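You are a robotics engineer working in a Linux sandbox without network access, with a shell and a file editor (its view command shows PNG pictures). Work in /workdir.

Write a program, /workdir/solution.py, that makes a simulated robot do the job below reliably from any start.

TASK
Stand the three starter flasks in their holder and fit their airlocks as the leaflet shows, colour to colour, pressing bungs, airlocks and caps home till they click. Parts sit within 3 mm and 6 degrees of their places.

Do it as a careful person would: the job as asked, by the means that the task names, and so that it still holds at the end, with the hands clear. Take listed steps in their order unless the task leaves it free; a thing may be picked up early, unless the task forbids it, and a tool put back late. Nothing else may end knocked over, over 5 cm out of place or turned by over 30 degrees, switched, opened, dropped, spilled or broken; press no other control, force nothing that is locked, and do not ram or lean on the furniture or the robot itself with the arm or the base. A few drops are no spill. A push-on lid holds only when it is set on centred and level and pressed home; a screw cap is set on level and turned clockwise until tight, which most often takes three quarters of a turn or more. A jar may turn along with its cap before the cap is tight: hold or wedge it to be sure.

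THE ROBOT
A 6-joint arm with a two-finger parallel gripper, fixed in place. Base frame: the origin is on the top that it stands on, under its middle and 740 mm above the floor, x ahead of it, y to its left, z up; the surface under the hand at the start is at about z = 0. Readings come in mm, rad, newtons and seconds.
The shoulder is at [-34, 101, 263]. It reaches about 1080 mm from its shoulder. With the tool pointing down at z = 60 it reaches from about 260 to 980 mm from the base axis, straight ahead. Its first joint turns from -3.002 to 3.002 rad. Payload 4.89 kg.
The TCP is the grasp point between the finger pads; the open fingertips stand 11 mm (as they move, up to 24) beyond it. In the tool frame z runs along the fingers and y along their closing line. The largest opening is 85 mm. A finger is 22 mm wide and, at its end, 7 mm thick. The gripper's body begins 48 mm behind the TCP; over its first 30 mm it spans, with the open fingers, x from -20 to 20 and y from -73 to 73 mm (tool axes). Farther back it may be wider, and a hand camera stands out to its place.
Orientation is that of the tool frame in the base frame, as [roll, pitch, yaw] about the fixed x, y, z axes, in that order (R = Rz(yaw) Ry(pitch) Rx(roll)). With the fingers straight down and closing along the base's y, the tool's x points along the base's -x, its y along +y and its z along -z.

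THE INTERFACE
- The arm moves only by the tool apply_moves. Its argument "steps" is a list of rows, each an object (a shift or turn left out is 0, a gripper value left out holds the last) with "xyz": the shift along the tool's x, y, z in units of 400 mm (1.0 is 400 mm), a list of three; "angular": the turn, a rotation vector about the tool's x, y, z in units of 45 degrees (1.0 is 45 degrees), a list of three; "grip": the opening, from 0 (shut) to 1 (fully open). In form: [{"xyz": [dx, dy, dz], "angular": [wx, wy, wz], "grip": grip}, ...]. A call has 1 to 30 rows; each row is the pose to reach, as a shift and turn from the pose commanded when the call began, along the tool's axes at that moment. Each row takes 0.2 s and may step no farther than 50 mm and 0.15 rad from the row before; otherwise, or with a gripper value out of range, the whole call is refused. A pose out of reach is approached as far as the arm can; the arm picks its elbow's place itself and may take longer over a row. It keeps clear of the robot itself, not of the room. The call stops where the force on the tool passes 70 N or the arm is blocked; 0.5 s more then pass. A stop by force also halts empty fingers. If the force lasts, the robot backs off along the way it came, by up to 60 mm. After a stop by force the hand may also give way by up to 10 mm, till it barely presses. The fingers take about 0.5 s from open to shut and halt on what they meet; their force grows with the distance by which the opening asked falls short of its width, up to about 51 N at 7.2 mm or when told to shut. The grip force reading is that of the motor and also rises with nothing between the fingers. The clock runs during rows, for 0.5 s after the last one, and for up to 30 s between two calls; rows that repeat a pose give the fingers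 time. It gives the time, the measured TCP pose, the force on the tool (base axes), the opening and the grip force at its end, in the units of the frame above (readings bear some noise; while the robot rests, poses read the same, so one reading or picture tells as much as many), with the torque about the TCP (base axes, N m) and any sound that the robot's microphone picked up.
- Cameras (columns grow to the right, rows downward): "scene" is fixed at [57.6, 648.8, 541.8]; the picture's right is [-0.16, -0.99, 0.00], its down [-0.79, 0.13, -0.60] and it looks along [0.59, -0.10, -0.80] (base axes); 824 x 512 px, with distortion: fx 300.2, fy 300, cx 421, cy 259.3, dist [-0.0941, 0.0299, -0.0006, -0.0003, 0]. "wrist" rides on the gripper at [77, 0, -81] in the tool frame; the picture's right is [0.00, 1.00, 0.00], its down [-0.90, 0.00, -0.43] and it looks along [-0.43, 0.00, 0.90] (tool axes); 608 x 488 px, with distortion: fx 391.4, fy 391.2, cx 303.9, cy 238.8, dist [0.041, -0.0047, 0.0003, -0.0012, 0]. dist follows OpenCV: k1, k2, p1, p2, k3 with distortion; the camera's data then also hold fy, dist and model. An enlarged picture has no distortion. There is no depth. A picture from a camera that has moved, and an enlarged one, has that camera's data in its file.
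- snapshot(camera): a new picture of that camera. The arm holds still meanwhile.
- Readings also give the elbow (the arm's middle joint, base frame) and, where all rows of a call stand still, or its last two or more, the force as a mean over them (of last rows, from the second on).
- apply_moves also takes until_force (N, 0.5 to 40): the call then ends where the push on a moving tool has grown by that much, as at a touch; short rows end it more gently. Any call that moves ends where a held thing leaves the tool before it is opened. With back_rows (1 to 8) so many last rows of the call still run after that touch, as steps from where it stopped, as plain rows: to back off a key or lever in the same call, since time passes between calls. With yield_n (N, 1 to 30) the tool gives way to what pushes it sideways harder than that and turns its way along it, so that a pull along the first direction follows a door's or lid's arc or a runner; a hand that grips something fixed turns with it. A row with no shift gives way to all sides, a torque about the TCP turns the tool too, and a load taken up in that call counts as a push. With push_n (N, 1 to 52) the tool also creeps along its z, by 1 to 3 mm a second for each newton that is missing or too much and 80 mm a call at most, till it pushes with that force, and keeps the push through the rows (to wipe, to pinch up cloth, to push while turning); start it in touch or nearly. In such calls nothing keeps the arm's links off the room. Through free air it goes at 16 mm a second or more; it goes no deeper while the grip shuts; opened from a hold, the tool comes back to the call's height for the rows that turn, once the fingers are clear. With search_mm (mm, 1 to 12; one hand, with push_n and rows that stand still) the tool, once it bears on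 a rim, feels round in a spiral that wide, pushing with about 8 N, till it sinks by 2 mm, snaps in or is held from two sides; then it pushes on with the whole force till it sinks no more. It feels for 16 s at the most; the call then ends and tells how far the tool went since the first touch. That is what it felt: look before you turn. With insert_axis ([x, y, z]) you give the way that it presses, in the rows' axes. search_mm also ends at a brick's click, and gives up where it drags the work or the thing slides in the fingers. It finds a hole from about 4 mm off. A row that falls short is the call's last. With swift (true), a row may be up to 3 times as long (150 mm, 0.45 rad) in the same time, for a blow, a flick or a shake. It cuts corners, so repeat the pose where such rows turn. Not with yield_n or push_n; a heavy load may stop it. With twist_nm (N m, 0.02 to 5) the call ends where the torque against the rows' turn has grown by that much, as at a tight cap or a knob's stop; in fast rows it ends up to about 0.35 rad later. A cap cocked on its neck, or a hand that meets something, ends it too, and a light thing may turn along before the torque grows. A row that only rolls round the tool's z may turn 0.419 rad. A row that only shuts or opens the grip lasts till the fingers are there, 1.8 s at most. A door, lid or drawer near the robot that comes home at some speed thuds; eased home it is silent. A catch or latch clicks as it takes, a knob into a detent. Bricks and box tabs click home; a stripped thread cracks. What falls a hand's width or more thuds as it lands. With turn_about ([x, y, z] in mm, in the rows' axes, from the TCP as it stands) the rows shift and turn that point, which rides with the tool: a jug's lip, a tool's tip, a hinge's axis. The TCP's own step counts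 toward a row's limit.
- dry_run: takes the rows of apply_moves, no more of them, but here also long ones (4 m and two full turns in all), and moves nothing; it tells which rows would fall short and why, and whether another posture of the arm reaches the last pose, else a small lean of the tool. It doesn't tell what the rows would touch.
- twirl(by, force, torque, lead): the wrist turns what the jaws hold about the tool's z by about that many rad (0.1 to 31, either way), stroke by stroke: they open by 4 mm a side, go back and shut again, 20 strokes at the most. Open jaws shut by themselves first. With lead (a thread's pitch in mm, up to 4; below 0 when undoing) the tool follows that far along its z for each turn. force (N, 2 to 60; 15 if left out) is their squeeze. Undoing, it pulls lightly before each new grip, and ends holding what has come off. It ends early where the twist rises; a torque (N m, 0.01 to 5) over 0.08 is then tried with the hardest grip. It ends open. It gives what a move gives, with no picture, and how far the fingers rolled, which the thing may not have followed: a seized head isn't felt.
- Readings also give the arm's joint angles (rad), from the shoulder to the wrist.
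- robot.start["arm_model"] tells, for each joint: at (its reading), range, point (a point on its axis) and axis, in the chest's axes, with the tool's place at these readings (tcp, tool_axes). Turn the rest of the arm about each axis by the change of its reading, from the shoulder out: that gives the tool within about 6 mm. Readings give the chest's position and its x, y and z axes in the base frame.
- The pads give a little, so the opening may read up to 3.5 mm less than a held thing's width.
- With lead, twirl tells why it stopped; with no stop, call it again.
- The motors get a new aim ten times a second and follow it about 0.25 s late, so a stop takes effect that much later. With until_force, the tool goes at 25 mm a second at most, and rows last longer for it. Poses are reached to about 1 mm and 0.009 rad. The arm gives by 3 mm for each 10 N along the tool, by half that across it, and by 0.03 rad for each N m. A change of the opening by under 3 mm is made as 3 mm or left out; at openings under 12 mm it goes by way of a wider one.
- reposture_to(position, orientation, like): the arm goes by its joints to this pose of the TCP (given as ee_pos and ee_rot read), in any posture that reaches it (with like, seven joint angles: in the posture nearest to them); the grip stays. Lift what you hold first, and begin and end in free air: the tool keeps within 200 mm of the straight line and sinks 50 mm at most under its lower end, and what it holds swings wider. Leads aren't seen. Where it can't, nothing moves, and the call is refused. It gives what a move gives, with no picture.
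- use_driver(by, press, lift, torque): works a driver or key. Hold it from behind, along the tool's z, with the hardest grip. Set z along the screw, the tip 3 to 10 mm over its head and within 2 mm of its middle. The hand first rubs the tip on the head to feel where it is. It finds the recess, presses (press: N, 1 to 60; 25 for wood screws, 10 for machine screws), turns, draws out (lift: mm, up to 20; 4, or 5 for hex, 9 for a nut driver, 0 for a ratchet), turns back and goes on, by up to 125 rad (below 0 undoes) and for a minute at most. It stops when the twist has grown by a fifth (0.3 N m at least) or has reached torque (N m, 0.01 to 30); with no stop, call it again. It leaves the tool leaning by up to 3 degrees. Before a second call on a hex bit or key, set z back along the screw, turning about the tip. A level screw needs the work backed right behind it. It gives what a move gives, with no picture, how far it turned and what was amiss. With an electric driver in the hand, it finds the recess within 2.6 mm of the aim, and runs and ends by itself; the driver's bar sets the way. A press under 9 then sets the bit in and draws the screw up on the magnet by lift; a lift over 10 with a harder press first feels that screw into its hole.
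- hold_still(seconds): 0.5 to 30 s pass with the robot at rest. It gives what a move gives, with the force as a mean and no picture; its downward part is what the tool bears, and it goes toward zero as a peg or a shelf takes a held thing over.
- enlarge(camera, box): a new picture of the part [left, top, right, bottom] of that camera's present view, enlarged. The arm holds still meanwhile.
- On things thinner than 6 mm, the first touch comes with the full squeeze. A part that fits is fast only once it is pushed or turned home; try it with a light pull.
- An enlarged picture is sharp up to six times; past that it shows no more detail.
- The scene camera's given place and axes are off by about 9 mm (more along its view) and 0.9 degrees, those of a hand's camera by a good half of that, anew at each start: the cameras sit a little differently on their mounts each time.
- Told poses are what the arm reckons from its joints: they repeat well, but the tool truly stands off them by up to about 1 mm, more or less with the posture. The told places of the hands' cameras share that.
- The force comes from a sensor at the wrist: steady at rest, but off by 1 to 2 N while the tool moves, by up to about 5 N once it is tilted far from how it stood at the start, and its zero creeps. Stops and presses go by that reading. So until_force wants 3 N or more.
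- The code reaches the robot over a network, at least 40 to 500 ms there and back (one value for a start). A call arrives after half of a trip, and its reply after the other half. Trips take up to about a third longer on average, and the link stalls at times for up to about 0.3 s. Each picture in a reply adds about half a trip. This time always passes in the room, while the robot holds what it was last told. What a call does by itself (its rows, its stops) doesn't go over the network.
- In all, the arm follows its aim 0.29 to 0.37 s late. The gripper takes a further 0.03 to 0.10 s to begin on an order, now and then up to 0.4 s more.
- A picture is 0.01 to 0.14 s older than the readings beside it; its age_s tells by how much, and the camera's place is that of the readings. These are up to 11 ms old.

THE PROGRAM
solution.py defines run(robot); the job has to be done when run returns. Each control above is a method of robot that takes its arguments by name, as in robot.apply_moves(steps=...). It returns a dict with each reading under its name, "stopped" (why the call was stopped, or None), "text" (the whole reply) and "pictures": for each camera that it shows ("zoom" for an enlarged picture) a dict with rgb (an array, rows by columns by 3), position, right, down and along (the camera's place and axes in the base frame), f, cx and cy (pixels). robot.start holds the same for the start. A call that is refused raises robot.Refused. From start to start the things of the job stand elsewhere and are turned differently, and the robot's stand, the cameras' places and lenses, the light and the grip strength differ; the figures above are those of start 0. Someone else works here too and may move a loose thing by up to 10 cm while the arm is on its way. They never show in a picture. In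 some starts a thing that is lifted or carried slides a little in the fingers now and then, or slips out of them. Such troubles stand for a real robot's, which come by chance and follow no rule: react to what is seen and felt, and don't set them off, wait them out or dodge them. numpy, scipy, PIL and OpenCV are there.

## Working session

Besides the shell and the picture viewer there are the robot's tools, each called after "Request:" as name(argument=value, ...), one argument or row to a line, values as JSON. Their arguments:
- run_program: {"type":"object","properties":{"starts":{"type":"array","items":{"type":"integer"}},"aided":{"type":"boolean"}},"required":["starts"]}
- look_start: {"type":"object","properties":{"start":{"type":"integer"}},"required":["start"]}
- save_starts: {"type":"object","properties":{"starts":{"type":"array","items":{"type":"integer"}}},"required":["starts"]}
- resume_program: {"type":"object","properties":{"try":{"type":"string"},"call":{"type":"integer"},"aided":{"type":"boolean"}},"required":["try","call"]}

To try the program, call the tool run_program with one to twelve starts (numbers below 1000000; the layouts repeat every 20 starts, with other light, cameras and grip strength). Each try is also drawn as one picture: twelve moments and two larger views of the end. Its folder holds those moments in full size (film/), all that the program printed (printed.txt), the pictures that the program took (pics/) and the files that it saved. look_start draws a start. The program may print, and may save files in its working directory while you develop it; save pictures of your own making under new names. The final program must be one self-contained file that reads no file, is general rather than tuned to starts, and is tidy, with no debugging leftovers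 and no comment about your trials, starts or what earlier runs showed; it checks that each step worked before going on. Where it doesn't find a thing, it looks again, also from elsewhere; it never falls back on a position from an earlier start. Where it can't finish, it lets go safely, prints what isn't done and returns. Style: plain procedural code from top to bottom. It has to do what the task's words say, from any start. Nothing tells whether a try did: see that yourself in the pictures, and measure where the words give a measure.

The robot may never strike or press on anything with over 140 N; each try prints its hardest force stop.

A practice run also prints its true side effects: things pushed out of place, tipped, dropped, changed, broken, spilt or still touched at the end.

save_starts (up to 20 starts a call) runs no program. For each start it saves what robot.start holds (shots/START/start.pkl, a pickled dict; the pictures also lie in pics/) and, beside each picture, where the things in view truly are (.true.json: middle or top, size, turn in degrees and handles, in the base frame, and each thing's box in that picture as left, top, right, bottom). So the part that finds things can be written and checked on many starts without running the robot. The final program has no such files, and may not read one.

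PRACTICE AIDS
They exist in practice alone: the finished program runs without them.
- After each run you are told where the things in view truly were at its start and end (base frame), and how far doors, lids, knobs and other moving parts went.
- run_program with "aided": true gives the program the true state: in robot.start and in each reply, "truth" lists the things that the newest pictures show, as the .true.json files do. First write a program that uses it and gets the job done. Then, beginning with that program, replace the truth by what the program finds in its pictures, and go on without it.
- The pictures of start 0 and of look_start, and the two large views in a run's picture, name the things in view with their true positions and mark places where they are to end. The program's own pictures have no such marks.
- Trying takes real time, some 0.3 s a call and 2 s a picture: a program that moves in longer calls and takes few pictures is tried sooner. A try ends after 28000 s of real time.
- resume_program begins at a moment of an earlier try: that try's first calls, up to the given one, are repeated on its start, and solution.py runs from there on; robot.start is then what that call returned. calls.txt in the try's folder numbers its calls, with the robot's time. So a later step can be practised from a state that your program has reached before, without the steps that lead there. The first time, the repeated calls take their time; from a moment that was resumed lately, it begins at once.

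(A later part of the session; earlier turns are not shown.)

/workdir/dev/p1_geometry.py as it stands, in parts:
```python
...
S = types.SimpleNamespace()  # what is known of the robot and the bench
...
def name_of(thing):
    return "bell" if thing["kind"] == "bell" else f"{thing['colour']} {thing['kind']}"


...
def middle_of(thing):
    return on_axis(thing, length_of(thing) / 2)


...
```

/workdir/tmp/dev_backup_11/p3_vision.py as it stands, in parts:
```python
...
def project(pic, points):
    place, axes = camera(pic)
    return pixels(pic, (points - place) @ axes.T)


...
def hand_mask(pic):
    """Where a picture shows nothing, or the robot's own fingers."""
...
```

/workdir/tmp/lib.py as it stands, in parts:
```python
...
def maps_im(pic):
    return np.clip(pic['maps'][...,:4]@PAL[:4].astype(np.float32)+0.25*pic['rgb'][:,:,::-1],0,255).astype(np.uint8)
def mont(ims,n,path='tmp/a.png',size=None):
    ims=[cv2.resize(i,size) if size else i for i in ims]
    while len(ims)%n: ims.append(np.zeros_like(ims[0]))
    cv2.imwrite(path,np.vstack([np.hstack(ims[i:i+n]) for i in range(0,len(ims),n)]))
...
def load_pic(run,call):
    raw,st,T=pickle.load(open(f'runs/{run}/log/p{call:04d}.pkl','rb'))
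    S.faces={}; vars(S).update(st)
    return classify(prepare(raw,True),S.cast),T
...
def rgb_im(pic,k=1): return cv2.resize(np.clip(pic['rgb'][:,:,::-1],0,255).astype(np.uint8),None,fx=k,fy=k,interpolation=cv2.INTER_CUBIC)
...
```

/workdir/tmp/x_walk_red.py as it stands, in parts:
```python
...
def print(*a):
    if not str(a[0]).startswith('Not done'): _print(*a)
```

```bash
cd /workdir; cat dev/p5_job.py
```

```text
# ---------------------------------------------------------------- looking about

# Places on the bench, in the holder's axes, whose views together cover it.
BENCH_VIEWS = ((-240, -130), (30, -140), (300, -130), (300, 210), (30, 130), (-240, 210))
SEEN = 0.3  # the least likeness of a part that is where it is thought to be


def view(target, distance, earlier=(), along=None):
    """A list with a picture of a place, taken from another side than the earlier ones; empty if there is no way."""
    sides = [unit(camera(pic)[0] - target) for pic in earlier]
    for nearness in (1, 0.8):
        try:
            travel(*viewpoint(target, nearness * distance, sides, along))
        except Trouble:
            continue
        return [take_picture()]
    return []


def view_bench(earlier=()):
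    places = [to_world(S.holder, (x, y, 0)) for x, y in BENCH_VIEWS]
    pics = []
    while places:
        nearest = int(np.argmin([np.linalg.norm(place - S.p) for place in places]))
        pics += view(places.pop(nearest), 480, earlier)
    return pics


def locate_holder():
    """Find the holder from afar, with either camera and from ever higher up, and then from close by."""
    for attempt in range(6):
        name = ("scene", "wrist")[attempt % 2]
        slide(np.r_[S.p[:2], max(S.p[2], 360 + 20 * attempt)], step=ROW_MM)
        far = classify(prepare(S.robot.snapshot(camera=name)["pictures"][name], name == "wrist"), S.cast)
        fit, S.holder = find_holder([far])
        if fit > 0.1:
            adjust([far], [on_table(S.holder)], (4, 3, 2))
            close = view(S.holder["o"], 480)
            fit, S.holder = find_holder(close or [far], cell=5.0)
            if fit > 0.25:
                adjust(close or [far], [on_table(S.holder, 20)], (14, 8, 4) if close else (4, 3, 2))
                return close
    raise Trouble("the holder was not found")


def calibrate_camera(pics):
    """Find how the camera sits on the hand from views of the holder; begin anew from other guesses while few edges fit."""
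    first, fits = dict(S.holder), []
    for attempt in range(10):
        S.mount = S.random.normal(size=6) * MOUNT_DOUBT * (attempt > 0)
        S.holder.update(first)
        fitting = adjust(pics, [on_table(S.holder)], (22, 14, 8, 6, 3, 2), calibrate=True)[0]
        fits.append((fitting, S.mount, dict(S.holder)))
        if fitting > 180 * len(pics):
            break
    _, S.mount, S.holder = max(fits, key=lambda fit: fit[0])
    S.mount_slack = 2.0


def survey():
    """Find the holder, the parts and the fixtures, and how the camera sits on the hand."""
    close = locate_holder()
    S.doubt = 15.0
    wide = view_bench()
    for _ in range(2):
        close += view(S.holder["o"], 340, close)
    pics = wide + close
    if len(pics) < 2:
        raise Trouble("the arm could not look over the bench")
    table = top_view(pics, [chroma(pic) for pic in pics], to_world(S.holder, grid_of((-380, -300), (400, 180), 0, 10.0)))
    S.cast = np.median(table.reshape(-1, 2), 0) - TABLE_CHROMA
    for pic in pics:
        classify(pic, S.cast)
    calibrate_camera(pics)
    find_fixtures(pics)
    S.parts = [dict(new_thing(kind, colour, S.holder["o"], np.eye(3)), state="lost", failures=0, moves=0)
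               for kind in ("flask", "bung", "cap", "airlock", "bell") for colour in COLOURS]
    found = [part for part in S.parts if find_part(pics, part)]
    adjust(pics, [on_table(S.holder)] + [at_rest(part) for part in found], (4, 3, 2), calibrate=True)
    if len(found) < len(S.parts):
        pics += view_bench(wide)
        for part in S.parts:
            if part["state"] == "lost":
                find_part(pics, part)
    S.keep_out, S.doubt = BENCH_GEAR, 0.0


def look_along(part):
    """See which way round a bell or a cap is, from one of its ends."""
    if part["kind"] in ("bell", "cap"):
        for pic in view(middle_of(part), 280, along=axis_of(part)):
            adjust([pic], [at_rest(part)], (10, 5, 3, 2))
            tell_ends(pic, part)


def search(part, fallen=True):
    """Look for a part round the place where it was, on its seat if it was over that, and then all over the bench."""
    last, part["state"] = middle_of(part), "lost"
    pics = []
    for distance in (400, 340, 440):
        pics += view(last * (1, 1, 0), distance, pics)
        if len(pics) > 1 and find_part(pics, part, last, fallen):
            break
    else:
        over_seat = np.linalg.norm(to_local(seat_of(part), last)[:2]) < 50
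        if not (over_seat and find_on_seat(part) or find_part(view_bench(pics) + pics, part, None, True)):
            raise Trouble("it was not found")
    if part["state"] == "fitted":
        centre_bell(part)
    else:
        look_along(part)


def shows_bell(pics, seat):
    """Whether the white top of a bell shows inside an airlock; it stands out most in blue light."""
    light = [[sample(pic["rgb"], project(pic, to_world(seat, circle(r, length_of(seat), 24)))[None])[..., 2] for pic in pics]
             for r in (7.5, 15)]
    return np.median(light[0]) > 1.19 * np.median(light[1])


def bell_offset(part):
    """How far a bell stands off the middle of its airlock, in an enlarged view down that; None if it doesn't show."""
    seat = seat_of(part)
    for pic in (pic for distance in (200, 240, 175) for pic in view(on_axis(seat, 50), distance, along=axis_of(seat))):
        box = np.tile(project(pic, on_axis(seat, 50)), 2) + (-65, -52, 65, 52)
        box = np.clip(box, 0, np.tile(pic["outside"].shape[::-1], 2)).astype(int).tolist()
        zoom = prepare(S.robot.enlarge(camera="wrist", box=box)["pictures"]["zoom"], True)
        rim = find_circles(zoom, seat, ((17.05, ENTRY["bell"], 1),), 25)[1]
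        fit, top = find_circles(zoom, dict(seat, o=seat["o"] + rim), ((9, 42, 1), (11, 40, 1), (8, 42, -1), (10, 41, -1)), 8)
        glaring = np.median(sample(zoom["rgb"], project(zoom, to_world(seat, circle(5, 42, 24)))[None])) > 248
        if fit > (0.58 if glaring else 0.95):  # a glare hides the inner one of its two edges
            for thing in column(part["colour"]):
                thing["o"] = thing["o"] + rim
            return top
    return None


def find_on_seat(part):
    """See whether a part has dropped onto its own seat."""
    if part["kind"] == "flask" or part_named(STEPS[STEPS.index(part["kind"]) - 1], part["colour"])["state"] != "fitted":
        return False
    seat = seat_of(part)
    pics = view(on_axis(seat, length_of(seat)), 240)
    if part["kind"] == "bell":
        part.update(seat, state="fitted" if pics and shows_bell(pics, seat) else "lost")
    elif pics:
        pics += view(middle_of(seat), 240, pics)
        part.update(seat, o=on_axis(seat, ENTRY[part["kind"]] / 2), state="seated")
        adjust(pics, [freedom([part], part["o"], seat["R"], (1, 1, 6), (0.05, 0.05, 0))], (16, 8, 4, 2))
        if weigh(*likeness(pics, part)) < SEEN:
            part["state"] = "lost"
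    return part["state"] != "lost"


def look_again(part, sightings=1):
    """See in a new picture whether a loose part is still where it was seen, and else find it anew.

    The more often it was seen there, the less likeness it takes to believe that."""
    pics, before = [take_picture()], dict(part)

    def has_stayed():
        return all(np.linalg.norm(on_axis(part, h) - on_axis(before, h)) < 5 for h in (0, length_of(part)))

    adjust(pics, [at_rest(part)], (12, 6, 3, 2))
    if weigh(*likeness(pics, part)) < SEEN - 0.12 * sightings * has_stayed():
        part.update(before)
        fallen = part["kind"] != "airlock" and not is_upright(part)
        if fallen or not find_part(pics, part, middle_of(part)):
            search(part, fallen)
            return False
    if has_stayed():
        tell_ends(pics[0], part)
    return has_stayed()


def measure_column(pics, colour, lean=0.003):
    parts = column(colour)
    adjust(pics, [freedom(parts, parts[0]["o"], np.eye(3), (0.7, 0.7, 0.2), (lean, lean, 0))], (8, 4, 2, 2))


def look_at_load(part, goal):
    """Measure in one picture how the held part sits in the fingers and where the things stand that it goes into.

    That it has slid down or swung between the fingers is believed only where this fits the picture clearly better."""
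    pics, start, grip = [take_picture()], dict(part), on_axis(part, S.grasp["height"])
    down_the_neck = part["kind"] == "flask" and unit(camera(pics[0])[0] - grip) @ axis_of(part) > 0.9  # shows no height
    slid, swung = 0 if down_the_neck else 0.92, 0.95 if S.grasp["tries"] > 1 else 0.77
    fits = []
    for drop, swing, belief in ((0, 0, 1), (5, 0, slid), (10, 0, slid), (2, 0.14, swung), (2, -0.14, swung)):
        pivot, twist, shift = grip - drop * UP, turn(swing * S.R[:, 1]), 3 if drop else 1.5
        part.update(o=pivot + twist @ (start["o"] - grip), R=twist @ start["R"])
        group = freedom([part], pivot, S.R, (shift, 0.5, shift), (0.005, 0.06 if swing else 0.005, 0.005))
        fits.append((belief * (adjust(pics, [group], (12, 6, 3, 2))[0] + 20), dict(part)))
    part.update(max(fits, key=lambda fit: fit[0])[1])
    S.grasp.update(o=(part["o"] - S.p) @ S.R, R=S.R.T @ part["R"])
    if goal["state"] == "fitted" and part["kind"] != "flask":
        measure_column(pics, part["colour"])


# ---------------------------------------------------------------- handling

GIVE = np.array([0.2, 0.2, 0.4])  # mm for each N, along the tool's axes
ENTRY = {"flask": 16.0, "bung": 20.0, "airlock": 28.0, "bell": 60.0, "cap": 9.0}  # how far a part goes into or over its seat
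PLAY = {"bung": 2.0, "airlock": 1.1, "cap": 0.9}  # how far off its seat a part still finds its way
PRESS = 62.0  # the hardest push for a click


def fills_hand(grasp):
    return max(grasp["width"] - 12, 4) < S.width < grasp["width"] + 5


def check_hold():
    if not fills_hand(S.grasp):
        raise Trouble("it slipped from the fingers")


def back_off():
    """Leave the close quarters that the hand has gone into."""
    way, S.way_out = S.way_out, None
    if way is not None:
        slide(S.aim_p + way, step=17)


def pick_up(part, goals):
    """Take a part in a grasp that suits one of the goals; gives that goal."""
    for sightings in range(1, 7):
        plan = plan_move(part, goals)
        if plan is None:
            raise Trouble("there is no room to take it")
        grasp, pick, goal = plan
        p, R = hand_pose(part, grasp, pick["spin"])
        S.opening = pick["opening"]
        travel(p + pick["away"], R)
        if look_again(part, sightings):
            break
    else:
        raise Trouble("it is not where it was seen")
    p, R = hand_pose(part, grasp, pick["spin"])
    steer(p + 0.5 * pick["away"], R, step=18)
    S.way_out = pick["away"]
    if not steer(p, R, until_force=8):
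        raise Trouble("the fingers met something")
    set_opening(0)
    if not fills_hand(grasp):
        set_opening(pick["opening"])
        raise Trouble("the fingers did not take it")
    shift, twist = (p - S.p) @ S.R * (1, 0, 1), turn(turn_vector(S.R.T @ R) * (0, 1, 0))  # the pads set the rest right
    S.grasp = dict(grasp, o=twist @ grasp["o"] + shift, R=twist @ grasp["R"], tries=0, origin=dict(part))
    S.held, S.way_out, part["state"] = part, HOVER * pick["out"], "held"
    back_off()
    check_hold()
    return goal


def bring(pose, *heights, **options):
    """Take the held part straight to one height over a pose after the other, with the least turn of the hand."""
    R = align(axis_of(S.held), axis_of(pose)) @ S.R
    out = axis_of(pose) if pose["state"] == "fitted" else UP
    poses = [(S.aim_p, S.aim_R)]
    for height in heights:
        p = pose["o"] + height * out - R @ S.grasp["o"]
        poses += straight(*poses[-1], p + S.aim_p - S.p, R @ S.R.T @ S.aim_R, 20)
    return send(poses[1:], **options)


def carry(part, goal):
    """Bring the held part over its goal, true to it by sight; gives the pose at which to let go, and the way off."""
    S.grasp["tries"] += 1
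    for _ in range(4 if goal["state"] == "fitted" else 1):
        pose = release_pose(S.grasp, seat_of(part) if goal["state"] == "fitted" else goal)
        place = plan_reach(part, pose, S.grasp)
        if place is None:
            raise Trouble("there is no room to put it down")
        p, R = hand_pose(pose, S.grasp, place["spin"])
        travel(p + HOVER * place["out"], R)
        check_hold()
        before = part["o"]
        look_at_load(part, goal)
        if np.linalg.norm(part["o"] - before) < 5:
            break
    S.way_out = HOVER * place["out"]
    return release_pose(S.grasp, seat_of(part) if goal["state"] == "fitted" else goal), place


def height_over(pose):
    return (S.held["o"] - pose["o"]) @ axis_of(pose)


def press(axis, rest):
    """Press along an axis, harder step by step and with no force across it, till it clicks."""
    for force in np.linspace(0, PRESS, 9)[1:]:
        if S.clicked or not slide(S.aim_p + S.R @ (GIVE * ((S.force - rest - force * axis) @ S.R))):
            break


def feel_in(part, seat):
    """Lower the held part into its seat. Where it meets the rim, try the likeliest spot that is left."""
    entry, play = ENTRY[part["kind"]], PLAY[part["kind"]]
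    grid = grid_of((-8, -4), (8.1, 4.1), 0, 1 / 3).reshape(-1, 3)
    chances = np.exp(-np.linalg.norm(grid / (1.5, 0.8, 1), axis=1))  # the fingers hold it truest along their closing line
    nearby = np.exp(-(np.linalg.norm(grid[:, None] - grid, axis=-1) / play) ** 4)
    spots = seat["o"] + grid[:, :2] @ [np.cross(S.R[:, 1], axis_of(seat)), S.R[:, 1]]
    for _ in range(12):
        spot = dict(seat, o=spots[np.argmax(nearby @ chances)])
        bring(spot, height_over(seat) + 1.5, height_over(seat) + 1, -6, until_force=5)
        check_hold()
        if S.clicked or height_over(seat) < entry - 4:
            return
        if height_over(seat) > entry + 6:
            break
        chances *= 1 - 0.9 * nearby[np.linalg.norm(spots - part["o"], axis=1).argmin()]
    raise Trouble("it did not go in")


def settle(seat):
    """A flask has sixteen flats and sinks deepest at one turn for each: set it down at several turns to find that.

    Where it has to lean, its foot is swung to the pocket's wall on the low side as it goes down."""
    axis, pivot, p, R = axis_of(seat), S.held["o"], S.aim_p, S.aim_R
    swing = turn(0.35 * np.cross(axis, UP))

    def height_at(spin, deepest):
        twist = turn(spin * axis)
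        turned, lifted = pivot + twist @ (p - pivot), S.aim_p + (p - S.aim_p) @ axis * axis
        send([(lifted, S.aim_R)] * 2 + straight(lifted, S.aim_R, turned, twist @ R, 20)
             + [(turned - depth * axis, twist @ R) for depth in (0, 7, 12)]
             + [(turned - depth * axis, swing @ twist @ R) for depth in (13, 15, 18, deepest, deepest)])
        check_hold()
        return height_over(seat)

    for sweep in range(3):
        spins, heights = (np.array([-3, -1, 1, 3]) + sweep % 2) * np.pi / 64, []
        for spin in spins:
            heights.append(height_at(spin, 19))
            if axis[2] > 0.999 and len(heights) > 1 and max(heights[-2:]) < min(heights[-2:] + [1]) + 0.4:
                return  # twice it came down equally far: it stands on the pocket's floor
        for spin in (np.angle(-np.array(heights) @ np.exp(16j * spins)) / 16, spins[np.argmin(heights)]):
            if height_at(spin, 21) < min(heights) + 0.5:
                return


def hang_bell(part, pose):
    """Lower a bell into its airlock and true it up there: it lands without a hop only if it falls square.

    The hand turns in coarse steps, so it is rocked a little till it comes to rest true."""
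    if not (bring(seat_of(part), ENTRY["bell"] + 4, 40, until_force=4) and bring(pose, 3, until_force=4)):
        return
    for attempt in range(30):
        error = np.cross(axis_of(part), axis_of(pose))
        if np.linalg.norm(error) < 0.0012 + 0.0001 * attempt:
            break
        R = turn(error / (1.5 + attempt / 2)) @ S.aim_R
        send([(S.aim_p, turn(0.03 * unit(S.random.normal(size=3))) @ R), (S.aim_p, R)])
    slide(S.aim_p + pose["o"] - part["o"], until_force=4)


def walk_bell(part, offset, shift):
    """Shift a bell in its airlock as one walks a barrel: the edge of one fingertip tips it and turns it about its rim."""
    seat, (p, R) = seat_of(part), plan_walk(part, shift)
    axis, S.opening = axis_of(seat), ONE_FINGER
    aside = unit(np.cross(np.cross(R[:, 1], axis), axis))  # the way in which it is tipped
    travel(p + HOVER * axis, R)
    steer(p + 22 * axis, R)
    rest, S.way_out = S.force, HOVER * axis
    if steer(p + 5 * axis, R, until_force=3) and steer(p + axis, R, until_force=3):
        for _ in range(9):
            if (S.force - rest) @ axis < 2:
                slide(S.aim_p - 0.7 * axis)
        rim, p, R = seat["o"] + offset + 11 * aside, S.aim_p + 1.6 * aside, S.aim_R
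        twists = turn(np.outer((0, 0.25, 0.5, 0.75, 1, 1), np.cross(shift, aside) @ axis / 11 * axis))
        send([(p - 0.8 * aside, R)] + [(rim + twist @ (p - rim), twist @ R) for twist in twists])
        slide(S.aim_p - 1.6 * aside + 1.5 * axis, step=0.7)
    back_off()


def centre_bell(part):
    """A bell lies loose in its airlock: bring it to the middle if it has landed well off that."""
    for attempt in range(6):
        offset = bell_offset(part)
        if offset is None or np.linalg.norm(offset) < 1.7 + 0.15 * attempt:
            return
        walk_bell(part, offset, -2.7 * unit(offset))
    raise Trouble("it may stand off the middle of its airlock")


def flask_offset(flask):
    """How far a flask's foot stands off the middle of its pocket, seen against the holder in the same pictures."""
    pics = view(on_axis(flask, 40), 300)
    pics += view(on_axis(flask, 40), 300, pics)
    if not pics:
        raise Trouble("there is no place to look at it from")
    parts = freedom(column(flask["colour"]), flask["o"], np.eye(3), (2, 2, 0.2), (0.002, 0.002, 0))
    adjust(pics, [on_table(S.holder, 0.7), parts], (8, 4, 2, 2))
    return (flask["o"] - to_world(S.holder, (pocket_x(flask["colour"]), 0, 0))) * (1, 1, 0)


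def centre_flask(flask):
    """Pressing parts onto a flask can shift it into a corner of its pocket: slide it back, each time a little farther."""
    for attempt in range(5):
        offset = flask_offset(flask)
        if np.linalg.norm(offset) < 2:
            return
        p, R, way, away = plan_push(flask, -offset)
        start, S.opening = p - (np.linalg.norm(offset) + 3) * way, 0.0
        travel(start + away, R)
        steer(start + 0.3 * away, R, step=18)
        S.way_out = away
        if steer(start, R, until_force=4):
            steer(p + (0.5 + 0.7 * attempt) * way, R, step=1, until_force=6)
        slide(S.aim_p - 3 * way, step=1)
        back_off()
    raise Trouble("it may stand off the middle of its pocket")


def lower():
    """Lower the held part plumb till it touches."""
    slide(S.aim_p - (to_world(S.held, skin(S.held))[:, 2].min() + 8) * UP, step=17, until_force=4)


def let_go(place):
    """Open the fingers and draw back."""
    S.held["state"] = "loose"
    S.held = S.grasp = None
    set_opening(place["opening"])
    S.way_out = place["away"]
    back_off()


def check_column(part):
    """See that a part stands where it belongs, on a flask that stands in its pocket."""
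    kind, part["state"] = part["kind"], "fitted"
    pics, expected = [take_picture()], middle_of(part)
    measure_column(pics, part["colour"], {"flask": 0.008, "bung": 0.02}.get(kind, 0.003))
    if kind == "flask" and np.linalg.norm(middle_of(part) - expected) > min(3 + part["failures"], 6):
        part["state"] = "loose"
        raise Trouble("it does not stand well in its pocket")
    if not (shows_bell(pics, part) if kind == "bell" else colour_shown(pics[0], part) > 0.2):
        part["state"] = "loose"
        raise Trouble("it is not to be seen in its place")


def fit(part):
    """Take a part to its seat, press it home and check it."""
    kind = part["kind"]
    if S.held is None:
        pick_up(part, [seat_of(part)])
    seat, place = carry(part, seat_of(part))
    bring(seat_of(part), ENTRY[kind] + 5)
    rest, S.clicked = S.force, False
    if kind == "bell":
        hang_bell(part, seat)
    elif kind == "flask":
        if not bring(seat, ENTRY[kind] + 4, ENTRY[kind] - 5, until_force=8):
            raise Trouble("it did not go in")
        bring(seat, ENTRY[kind])
        settle(seat)
    else:
        feel_in(part, seat)
        press(axis_of(seat), rest)
    if kind != "bell":
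        slide(S.p)  # ease off without dragging it aside
    check_hold()
    if kind == "bell" and height_over(seat) > 4:
        raise Trouble("it did not go in")
    let_go(place)
    part.update(seat_of(part), state="seated")
    if kind in ("flask", "bell") or S.clicked:
        check_column(part)
    if kind == "bell":
        centre_bell(part)


def press_down(part):
    """Press a part that rests on its seat home with the fingertips."""
    seat = seat_of(part)
    pushes = grasps_for(part, [(HOLDS[part["kind"]][0][0], length_of(part), 0, (0, 12, 24, 36, 48), 0)])
    ways = [(push, way) for push in pushes if (way := plan_reach(part, seat, push))]
    if not ways:
        raise Trouble("there is no room to press it")
    push, way = min(ways, key=lambda pair: pair[0]["cost"] + pair[1]["cost"])
    p, R = hand_pose(seat, push, way["spin"])
    S.opening = 25.0
    travel(p + HOVER * axis_of(seat), R)
    rest, S.clicked, S.way_out = S.force, False, way["away"]
    steer(p - 5 * axis_of(seat), R, until_force=5)
    press(axis_of(seat), rest)
    slide(S.p + 6 * axis_of(seat))
    back_off()
    if not S.clicked:
        raise Trouble("it did not click")
    part.update(seat)
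    check_column(part)


def move_aside(part):
    """Put a part down on a free spot of the table, or else back where it was taken from."""
    spots = free_spots(part)
    if S.held is None:
        spots = [pick_up(part, spots)]
    ways = [(spot, dict(spot, o=spot["o"] + lift * UP)) for lift in (0, 10) for spot in spots + [S.grasp["origin"]]]
    spot, over = next((way for way in ways if plan_reach(part, way[1], S.grasp)), ways[0])
    _, place = carry(part, over)
    if angle_between(axis_of(part), axis_of(spot)) < 0.15:  # the hand has no room to follow a wider swing
        bring(spot, 26)
    lower()
    check_hold()
    let_go(place)
    part.update(spot, failures=part["failures"], moves=part["moves"] + 1)
    look_again(part)
    look_along(part)


def make_room(part):
    """Move a part aside if that is easy, and else the nearest loose one that can be taken."""
    part["failures"] += 1
    gaps = [(distance_to(part, to_world(other, skin(other))).min(), other) for other in S.parts
            if other["state"] == "loose" and other is not part and other["moves"] < 2]
    neighbours = [(other, np.inf) for gap, other in sorted(gaps, key=lambda pair: pair[0]) if gap < 70]
    for other, most in [(part, 140)] + neighbours + [(part, np.inf)]:
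        if plan_move(other, free_spots(other), most) is not None:
            return move_aside(other)
    raise Trouble("there is no room to take it")


def recover(part):
    """After a step has failed, get the hand clear; a part that it doesn't hold has to be looked for anew."""
    if S.held is not None and not fills_hand(S.grasp):
        part, S.held, S.grasp = S.held, None, None
        S.way_out = 40 * UP
    back_off()
    if S.held is None and part["state"] not in ("seated", "fitted"):
        part["state"] = "lost"


# ---------------------------------------------------------------- the job

TRIES = 10
FAULTS = (Trouble, ValueError, cv2.error)  # a measurement can also fail for want of anything to measure


def begin(robot):
    S.robot, S.held, S.grasp, S.way_out, S.clicked, S.opening = robot, None, None, None, False, 85.0
    S.fixtures, S.parts, S.faces = [], [], {}
    S.keep_out, S.doubt = BENCH_GEAR + UNSEEN, 35.0  # the doubt about where the wall is
    S.mount, S.mount_slack, S.cast = np.zeros(6), 7.0, np.zeros(2)
    S.random = np.random.default_rng(0)
    note(robot.start)
    S.aim_p, S.aim_R = S.p, S.R
    wrist = robot.start["pictures"]["wrist"]
    S.camera_place = (np.array(wrist["position"]) - S.p) @ S.R
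    S.camera_axes = turn(turn_vector(np.array([wrist["right"], wrist["down"], wrist["along"]]) @ S.R))


def given_up(part):
    """Whether this part, or one that goes under it, has failed too often."""
    return any(other["colour"] == part["colour"] and other["state"] != "fitted" and other["failures"] >= TRIES
               and STEPS.index(other["kind"]) <= STEPS.index(part["kind"]) for other in S.parts)


def next_part():
    """The part to fit next: of the first step that isn't done, the one whose seat is farthest off."""
    for kind in STEPS:
        waiting = [part for part in S.parts if part["kind"] == kind and part["state"] != "fitted" and not given_up(part)]
        if waiting:
            return max(waiting, key=lambda part: (part["state"] in ("held", "seated"), np.linalg.norm(seat_of(part)["o"][:2])))
    return None


def work():
    """Fit one part after the other, and deal with whatever comes between."""
    for _ in range(100):
        part = next_part()
        if part is None and S.held is None or S.held is not None and S.held["failures"] > TRIES + 2:
            return
        lost = [other for other in S.parts if other["state"] == "lost" and not given_up(other)]
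        blocking = [other for other in S.parts if other["state"] == "loose" and other["failures"] < TRIES
                    and is_in_the_way(other)]
        if S.held is not None:
            again = S.held is part and not blocking and S.grasp["tries"] < 3 and S.grasp["firm"]
            part, action = S.held, fit if again else move_aside
        elif lost:
            part, action = lost[0], search
        elif part["state"] == "seated":
            action = press_down
        elif blocking:
            part, action = blocking[0], make_room
        else:
            plan = plan_move(part, [seat_of(part)], np.inf if part["failures"] else 200)
            action = make_room if plan is None or part["failures"] % 5 == 4 else fit
        try:
            action(part)
        except FAULTS as trouble:
            print(f"{name_of(part)}: {trouble}")
            part["failures"] += 1
            recover(part)


def standing_flasks():
    return [part for part in S.parts if (part["kind"], part["state"]) == ("flask", "fitted")]


def true_up():
    """See to it that the flasks that stand plumb are still in the middle of their pockets."""
    for flask in standing_flasks():
        if axis_of(flask)[2] > 0.999 and S.held is None:
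            try:
                centre_flask(flask)
            except FAULTS as trouble:
                print(f"{name_of(flask)}: {trouble}")
                back_off()


def finish():
    """Set down whatever is still held, take the hand clear and look the work over."""
    if S.held is not None:
        lower()
        let_go({"opening": 70, "away": -STAND_OFF * S.R[:, 2]})
    pics = view(on_axis(S.holder, 150), 430)
    if not pics:
        slide(S.aim_p + 100 * UP)
    for colour in COLOURS:
        if pics and column(colour):
            measure_column(pics, colour)
            top = max(column(colour), key=lambda part: part["o"][2])
            if colour_shown(pics[0], top) < 0.2:
                top["state"] = "lost"


def report():
    left = [f"{colour} {kind}" for kind in STEPS for colour in COLOURS
            if not S.parts or part_named(kind, colour)["state"] != "fitted"]
    print("Not done: " + ", ".join(left) if left else "All three flasks stand in the holder with their airlocks fitted.")
    for flask in standing_flasks():
        place = to_world(S.holder, (pocket_x(flask["colour"]), 0, POCKET_FLOOR + length_of(flask) / 2))
        off, lean = np.linalg.norm(middle_of(flask) - place), np.degrees(angle_between(axis_of(flask), UP))
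        if off > 3:
            print(f"The {name_of(flask)} leans by {lean:.1f} degrees in its pocket; its middle is {off:.1f} mm off its place.")


def run(robot):
    begin(robot)
    try:
        survey()
        work()
        true_up()
    except FAULTS as trouble:
        print(f"Stopped: {trouble}.")
    if S.parts:
        finish()
    report()
```

```bash
cd /workdir; ls runs/111_start1209/log | head -40; sed -n 1,30p runs/111_start1209/full.txt | cut -c1-220; cat dev/dev.py | head -150
```

```text
c0104.pkl
c0123.pkl
c0143.pkl
c0154.pkl
c0171.pkl
c0188.pkl
c0206.pkl
c0354.pkl
c0377.pkl
c0395.pkl
c0444.pkl
c0480.pkl
c0507.pkl
c0546.pkl
c0577.pkl
p0004.pkl
p0006.pkl
p0008.pkl
p0010.pkl
p0012.pkl
p0014.pkl
p0016.pkl
p0018.pkl
p0020.pkl
p0022.pkl
p0024.pkl
p0026.pkl
p0028.pkl
p0030.pkl
p0032.pkl
p0034.pkl
p0036.pkl
p0038.pkl
p0040.pkl
p0042.pkl
p0044.pkl
p0046.pkl
p0048.pkl
p0050.pkl
p0052.pkl
    1 t1.2 n2  p [607.6 -48.4 360.2] off [-0.1  0.1  0.2] F [-0.1  0.7 -0.2] T [-0.1, 0.0, -0.01] w 85.3  
    3 t7.4 n8  p [ 780.6 -207.4  372.5] off [-0.  -0.2 -0. ] F [0.1 0.  0. ] T [-0.01, 0.01, -0.01] w 85.3  
    5 t15.7 n4  p [807.5 -90.3 379. ] off [ 0.1 -0.  -0. ] F [ 0.3 -1.  -0.4] T [0.14, 0.04, -0.01] w 85.3  
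    7 t17.8 n5  p [609.2 -94.6 376. ] off [-0.3 -0.2  0.1] F [ 1.  -0.2 -0.3] T [0.03, 0.17, -0.05] w 85.3  
    9 t20.4 n7  p [ 808.4 -334.   376.1] off [-0.5 -0.1  0.2] F [ 0.1 -0.1  0.2] T [-0.01, 0.01, 0.0] w 85.3  
    11 t22.6 n5  p [ 610.6 -435.2  376. ] off [-0.5 -0.8  0.1] F [ 0.2 -0.7 -0.4] T [0.09, 0.08, -0.02] w 85.3  
    13 t25.6 n9  p [ 928.2 -431.4  337.3] off [-0.5 -0.4  0.2] F [-0.2 -0.1  0.8] T [0.02, 0.02, -0.01] w 85.3  
    15 t28.3 n7  p [ 982.2 -153.3  362.3] off [-0.4  0.1  0.5] F [0.  0.2 0.6] T [-0.04, 0.03, -0.04] w 85.3  
    17 t30.7 n6  p [ 897.1 -223.1  236.4] off [-0.  -0.4 -0.3] F [ 0.4 -0.2 -0.5] T [0.0, 0.07, -0.03] w 85.3  
    19 t32.9 n5  p [ 861.  -318.   237.2] off [-0.  -0.2  0.9] F [ 0.5  1.  -0.1] T [-0.13, 0.09, 0.0] w 85.3  
    21 t64.6 n9  p [ 715.6 -531.5  335. ] off [-0.5 -0.1  0.4] F [-0.1  1.1  0.5] T [-0.18, 0.02, -0.07] w 85.3  
    23 t68.4 n13  p [ 467.5 -548.3  361.8] off [-0.7  0.3  0.5] F [ 0.1  1.  -0.1] T [-0.12, 0.05, -0.01] w 85.3  
    25 t70.5 n5  p [ 447.2 -406.6  234.8] off [-0.   0.7  0.6] F [-1.6  2.6  1. ] T [-0.38, -0.1, -0.23] w 85.3  
    27 t72.5 n4  p [ 592.4 -303.1  234.4] off [-0.1  0.9  0.2] F [-0.7  2.7  1.1] T [-0.39, 0.02, -0.27] w 85.3  
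    29 t77.0 n16  p [ 982.5 -356.6  346.2] off [-0.   0.5  0.6] F [-0.5  0.4  0.5] T [-0.06, -0.03, -0.05] w 85.3  
    31 t79.9 n9  p [985.6  16.1 335. ] off [-0.2  0.4  0.5] F [ 0.4 -0.1  0.3] T [0.02, 0.05, -0.01] w 85.3  
survey [ 858.8 -257.9    0. ] [1.3 4.5 0.6] [0.2 0.3 0.3] ['leaflet', 'stand'] lost ['blue bung']
  plan yellow flask: lean -30 lowest 113 cost 8+7 open 53 away [-27.8 -21.3  60.6]
  plan blue flask: lean 45 lowest 113 cost 12+35 open 53 away [-47.8  12.8  49.5]
  plan red bung: lean 12 lowest 22 cost 3+2 open 56 away [-11.5   8.9  68.5]
  plan yellow cap: lean 12 lowest 1.5 cost 3+10 open 59 away [ -7.3 -12.6  68.5]
  plan yellow airlock: lean 75 lowest 52 cost 0+2 open 51.5 away [ 12.3 -13.4  67.6]
  plan bell: lean -0 lowest 33 cost 0+8 open 39.5 away [-0.  0. 70.]
  SEARCH blue bung 32
    33 t87.0 n8  p [ 853.5 -286.8  300.8] off [-0.5 -0.4  0.4] F [0.1 1.4 0.5] T [-0.23, 0.05, -0.04] w 85.3  
    35 t89.5 n7  p [ 817.2 -406.8  187.6] off [-0.4  0.3  0.9] F [-0.4  2.3  1.5] T [-0.4, 0.06, -0.16] w 85.3  
    37 t92.9 n11  p [ 701.3 -395.9  269.9] off [ 0.2 -0.1  0.4] F [-0.4  1.9  1.4] T [-0.34, 0.05, -0.19] w 85.3  
    39 t97.2 n15  p [ 586.8 -527.4  259.4] off [-0.1  0.3  0.2] F [-0.5  1.8  0.4] T [-0.26, -0.02, -0.17] w 85.3  
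    41 t99.8 n7  p [ 534.9 -509.2  378.4] off [-0.4 -0.   0.3] F [ 0.5 -0.1 -0.4] T [0.01, 0.09, -0.02] w 85.3  
    43 t102.8 n9  p [ 597.8 -131.3  379. ] off [-0.3  0.6 -0. ] F [ 0.6 -0.3 -0.1] T [0.06, 0.11, 0.0] w 85.3  


# ================================================================ development hooks (not part of the final program)
import pickle, time, os, copy
np.set_printoptions(precision=1, suppress=True, linewidth=200)
D = types.SimpleNamespace(calls=0, truth=[], n=0, verbose=VERBOSE)
NAMES = {'flask': 'taped flask', 'bung': 'bung', 'airlock': 'banded airlock', 'bell': 'white airlock bell', 'cap': 'dust cap'}

class Proxy:
    def __init__(self, robot): self.r = robot; self.start = robot.start; self.Refused = robot.Refused
    def __getattr__(self, name):
        def call(**kw):
            D.calls += 1
            reply = getattr(self.r, name)(**kw)
            if reply.get('truth') and name == 'snapshot': D.truth = reply['truth']
            if name == 'snapshot': D.raw = reply['pictures'].get('wrist')
            if 'leant' in reply.get('text', ''): say(0, '  LEANT', D.calls, [l for l in reply['text'].split('\n') if 'leant' in l])
            return reply
        return call

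def state():
    return copy.deepcopy({k: v for k, v in vars(S).items() if k not in ('robot', 'reply', 'faces')})

def true_of(part):
    c = [t for t in D.truth if NAMES[part['kind']] in t['name'] and (part['kind'] == 'bell' or part['colour'] in t['name'])]
    return min(c, key=lambda t: np.linalg.norm(t['centre'] - middle_of(part))) if c else None

def err(part):
    t = true_of(part)
    a = axis_of(part)
    return f"[{name_of(part)} est {middle_of(part)} tilt {np.degrees(np.arccos(np.clip(a[2], -1, 1))):.1f}" + (f" err {middle_of(part) - t['centre']} true tilt {t['tilt']} z {t['foot_top_z']}]" if t else "]")

def wrap(name, before=None, after=None):
    old = globals()[name]
    def new(*a, **k):
        if before: before(*a, **k)
        out = old(*a, **k)
        if after: after(out, *a, **k)
        return out
    globals()[name] = new

def say(level, *a):
    text = ' '.join(str(x) for x in a)
    if level <= D.verbose: print(text)
    with open('full.txt', 'a') as f: f.write(text + '\n')

def on_picture(pic):
    D.n += 1
    os.makedirs('log', exist_ok=True)
    pickle.dump((D.raw, state(), D.truth), open(f'log/p{D.calls:04d}.pkl', 'wb'))

def checkpoint(tag):
    def f(part, *a):
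        os.makedirs('log', exist_ok=True)
        pickle.dump(state(), open(f'log/c{D.calls:04d}.pkl', 'wb'))
        say(1, f"== {tag} {name_of(part)} {part['colour']} call {D.calls} t {S.reply['time']} cpu {time.process_time():.0f}")
    return f

def on_send(ok, poses, **k):
    extra = f" h {S.held['o']}" if S.held is not None else ''
    say(3, f"    {D.calls} t{S.reply['time']} n{len(poses)} {k or ''} p {S.p} off {S.p - S.aim_p} F {S.force} T {np.array(S.reply['torque']).round(2).tolist()} w {S.width}{extra} {S.reply.get('heard') or ''} {(S.reply['stopped'] or '')[:60]}")

def on_plan(plan, part, goals, *a):
    if plan is None: say(2, '  plan: none for', name_of(part)); return
    g, pick, goal = plan
    say(2, f"  plan {name_of(part)}: lean {np.degrees(np.arctan2(-g['R'][0, 2], -g['R'][2, 2])):.0f} lowest {g['lowest']} cost {g['cost']:.0f}+{pick['cost']:.0f} open {pick['opening']} away {pick['away']}")

wrap('take_picture', after=on_picture)
wrap('fit', before=checkpoint('fit'), after=lambda out, part: say(1, '  done', 'clicked' if S.clicked else 'NO CLICK', err(part)))
wrap('move_aside', before=checkpoint('aside'), after=lambda out, part: say(1, '  done', err(part)))
wrap('send', after=on_send)
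wrap('plan_move', after=on_plan)
wrap('look_again', after=lambda out, part, *a: say(2, f'  look {D.calls}: moved {0 if out else 99}', err(part)))
wrap('look_at_load', before=lambda part, goal: setattr(D, 'g', dict(S.grasp)),
     after=lambda out, part, goal: say(2, f'  load {D.calls}: shift', on_axis(S.grasp, S.grasp['height']) - on_axis(D.g, D.g['height']), 'turn', np.degrees(turn_vector(S.grasp['R'] @ D.g['R'].T)), err(part), *[err(c) for c in column(part['colour'])[-1:]]))
wrap('survey', after=lambda out: say(1, 'survey', S.holder['o'], S.mount[:3], np.degrees(S.mount[3:]), [f['kind'] for f in S.fixtures], 'lost', [name_of(p) for p in S.parts if p['state'] == 'lost']))
wrap('search', before=lambda part, *a: say(1, '  SEARCH', name_of(part), D.calls))

wrap('recover', before=lambda part: say(1, '  RECOVER', name_of(part), D.calls, S.p, S.width))
wrap('press_down', before=checkpoint('press'))
_run = run
def run(robot):
    robot = Proxy(robot)
    if RESUME:
        D.calls = int(RESUME[-8:-4])
        S.robot, S.faces = robot, {}
        st = pickle.load(open(RESUME, 'rb'))
        vars(S).update(st[1] if isinstance(st, tuple) else st)
        p, R = S.p, S.R
        S.reply = dict(robot.start)
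        (experiment if "experiment" in globals() else lambda: (work(), finish()))()
    else:
        _run(robot)

def on_finish(out):
    for t in D.truth:
        if 'flask' in t['name']:
            c = t['name'].split()[0]
            say(0, 'END', c, 'tilt', t['tilt'], t['foot_top_z'], 'centre in holder', to_local(S.holder, np.array(t['centre'])) - (pocket_x(c), 0, 0), 'est', to_local(S.holder, middle_of(part_named('flask', c))) - (pocket_x(c), 0, 0))
    say(0, 'cpu', round(time.process_time()))
wrap('finish', after=on_finish)

def on_settle(out, seat):
    say(1, '  settled', D.calls, 'height', round(height_over(seat), 2))
wrap('settle', after=on_settle)

def on_hang(out, part, pose):
    say(1, '  hung', D.calls - D.hang, 'calls, tilt mrad', round(1000 * angle_between(axis_of(part), axis_of(pose)), 1), 'off', part['o'] - pose['o'])
wrap('hang_bell', before=lambda *a: setattr(D, 'hang', D.calls), after=on_hang)

def on_offset(out, part):
    t, a = true_of(part), true_of(part_named('airlock', part['colour']))
    true = t and a and np.array(t['centre']) - a['centre'] - 8 * axis_of(seat_of(part))
    if getattr(D, 'walk', None) is not None and out is not None:
        off, shift, R = D.walk
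        F = np.array([unit(shift), unit(np.cross(axis_of(seat_of(part)), shift))]).T
        say(1, '  WALK', part['colour'], 'from', off @ F, 'moved', (out - off) @ F, 'finger y at', round(np.degrees(np.arctan2(*(R[:, 1] @ F)))), 'F', D.force)
    D.walk = None
    say(1, '  OFFSET', part['colour'], D.calls, out, None if out is None else round(np.linalg.norm(out), 1), 'true', true)
wrap('bell_offset', after=on_offset)
wrap('walk_bell', after=lambda out, part, offset, shift: setattr(D, 'walk', (offset, shift, S.R)))
wrap('slide', before=lambda *a, **k: k.get('step') == 0.7 and setattr(D, 'force', S.force))
D.force = None

def on_flask_offset(out, flask):
    t = true_of(flask); c = true_of(part_named('cap', flask['colour'])); b = true_of(dict(part_named('bell', flask['colour'])))
    say(1, '  FLASK', flask['colour'], D.calls, (out @ S.holder['R'])[:2], round(np.linalg.norm(out), 1), 'true', t and (to_local(S.holder, np.array(t['centre'])) - (pocket_x(flask['colour']), 0, 0))[:2], t and t['centre'], t and t['tilt'], 'bell', b and b['centre'])
wrap('flask_offset', after=on_flask_offset)
```

View /workdir/runs/111_start1209/film.png

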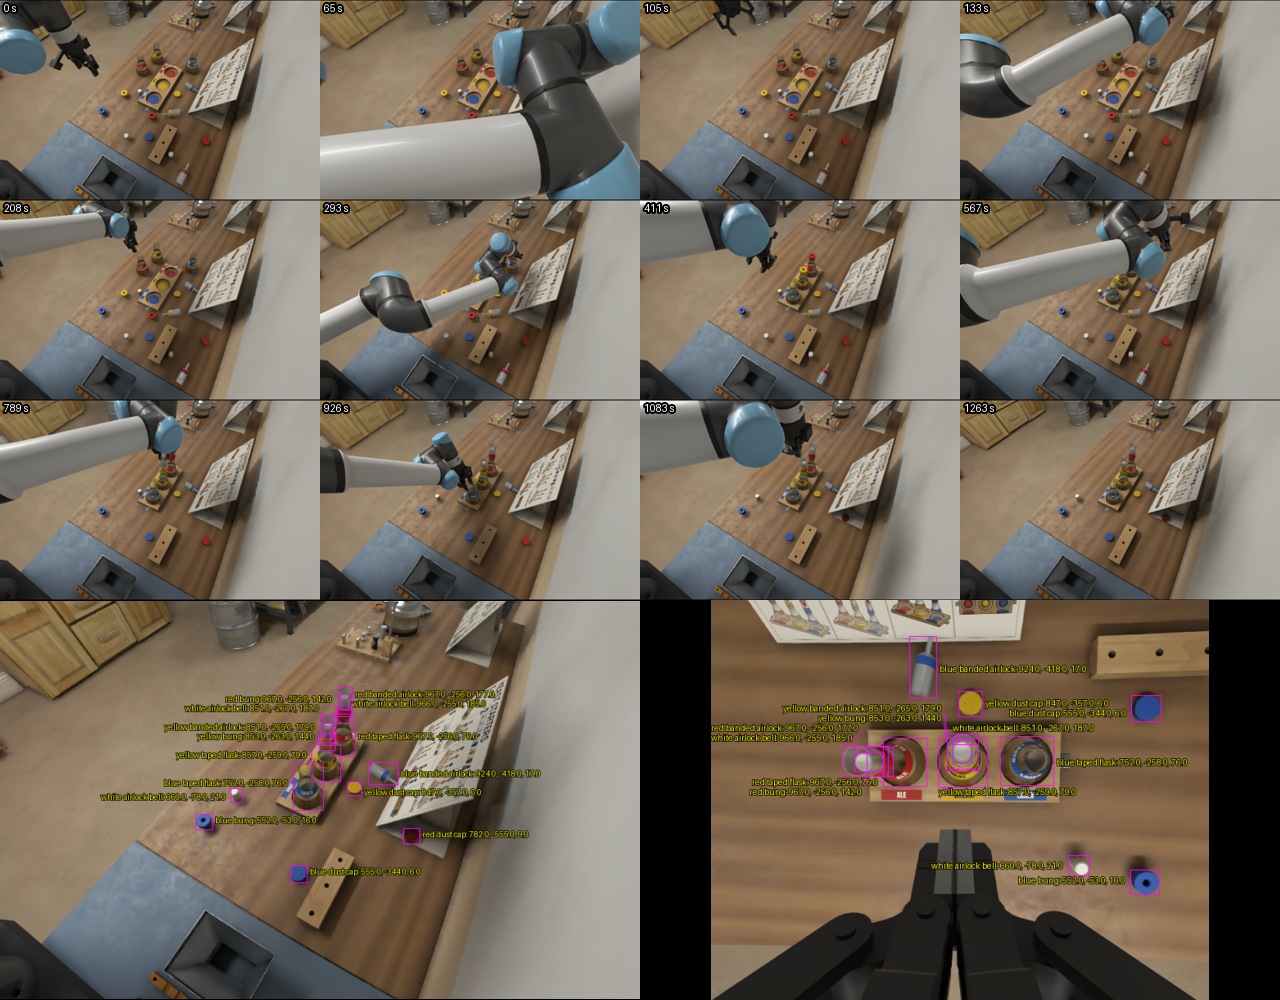

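```bash
cd /workdir; cat > tmp/t150.py <<'E'
exec(open('/workdir/tmp/lib.py').read())
run='111_start1209'
ims=[]
P=np.array([552,-53,16.])
for call in range(4,104,2):
    try: pic,T=load_pic(run,call)
    except Exception as e: continue
    px=project(pic,P)
    if 0<px[0]<608 and 0<px[1]<488 and not hand_mask(pic)[int(px[1]),int(px[0])]:
        print(call,px,S.cast, pic['rgb'][int(px[1])-3:int(px[1])+3,int(px[0])+6:int(px[0])+9].mean((0,1)))
        if len(ims)<6 and call>20:
            ims+= [rgb_im(pic),maps_im(pic)]
mont(ims,2)
print([ (name_of(p),p['state'],middle_of(p)) for p in S.parts])
E
python3 tmp/t150.py
```

```text
6 [542.01 261.22] [0. 0.] [16.42 39.75 96.68]
8 [345.28 253.96] [0. 0.] [139.06 206.72 249.83]
24 [596.11 171.79] [-0.18 -0.04] [175.47 237.52 255.  ]
26 [346.6  177.28] [-0.18 -0.04] [144.85 196.32 231.82]
42 [445.92 434.66] [-0.18 -0.04] [145.7  198.07 235.91]
44 [358.27 223.3 ] [-0.18 -0.04] [ 59.91 103.27 177.29]
46 [559.95 112.51] [-0.18 -0.04] [ 29.78  55.59 107.8 ]
58 [ 49.85 148.93] [-0.18 -0.04] [ 98.97 163.42 242.36]
68 [328.85 148.17] [-0.18 -0.04] [187.22 250.24 254.35]
78 [445.62 431.04] [-0.18 -0.04] [165.89 223.75 244.85]
80 [358.69 224.47] [-0.18 -0.04] [ 45.04  81.77 153.96]
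94 [ 48.31 147.85] [-0.18 -0.04] [ 96.26 157.69 240.7 ]
96 [317.7  142.02] [-0.18 -0.04] [131.9  220.22 254.91]
[('red flask', 'loose', array([903.16, -85.64,  70.  ])), ('yellow flask', 'loose', array([1036.35, -117.06,   70.  ])), ('blue flask', 'loose', array([1067.53, -354.6 ,   70.  ])), ('red bung', 'loose', array([ 651.5 , -303.64,   16.  ])), ('yellow bung', 'loose', array([697.39, -94.95,  16.  ])), ('blue bung', 'lost', array([ 858.63, -257.54,   16.  ])), ('red cap', 'loose', array([ 663.33, -598.24,    6.  ])), ('yellow cap', 'loose', array([ 846.33, -357.23,    6.  ])), ('blue cap', 'loose', array([ 553.35, -344.83,    6.  ])), ('red airlock', 'loose', array([ 482.26, -562.99,   17.  ])), ('yellow airlock', 'loose', array([ 715.36, -383.65,   17.  ])), ('blue airlock', 'loose', array([ 923.4, -418.7,   17. ])), ('bell', 'loose', array([ 523.25, -477.39,   21.  ])), ('bell', 'loose', array([ 498.81, -253.26,   21.  ])), ('bell', 'loose', array([ 746.73, -169.12,   21.  ]))]
```

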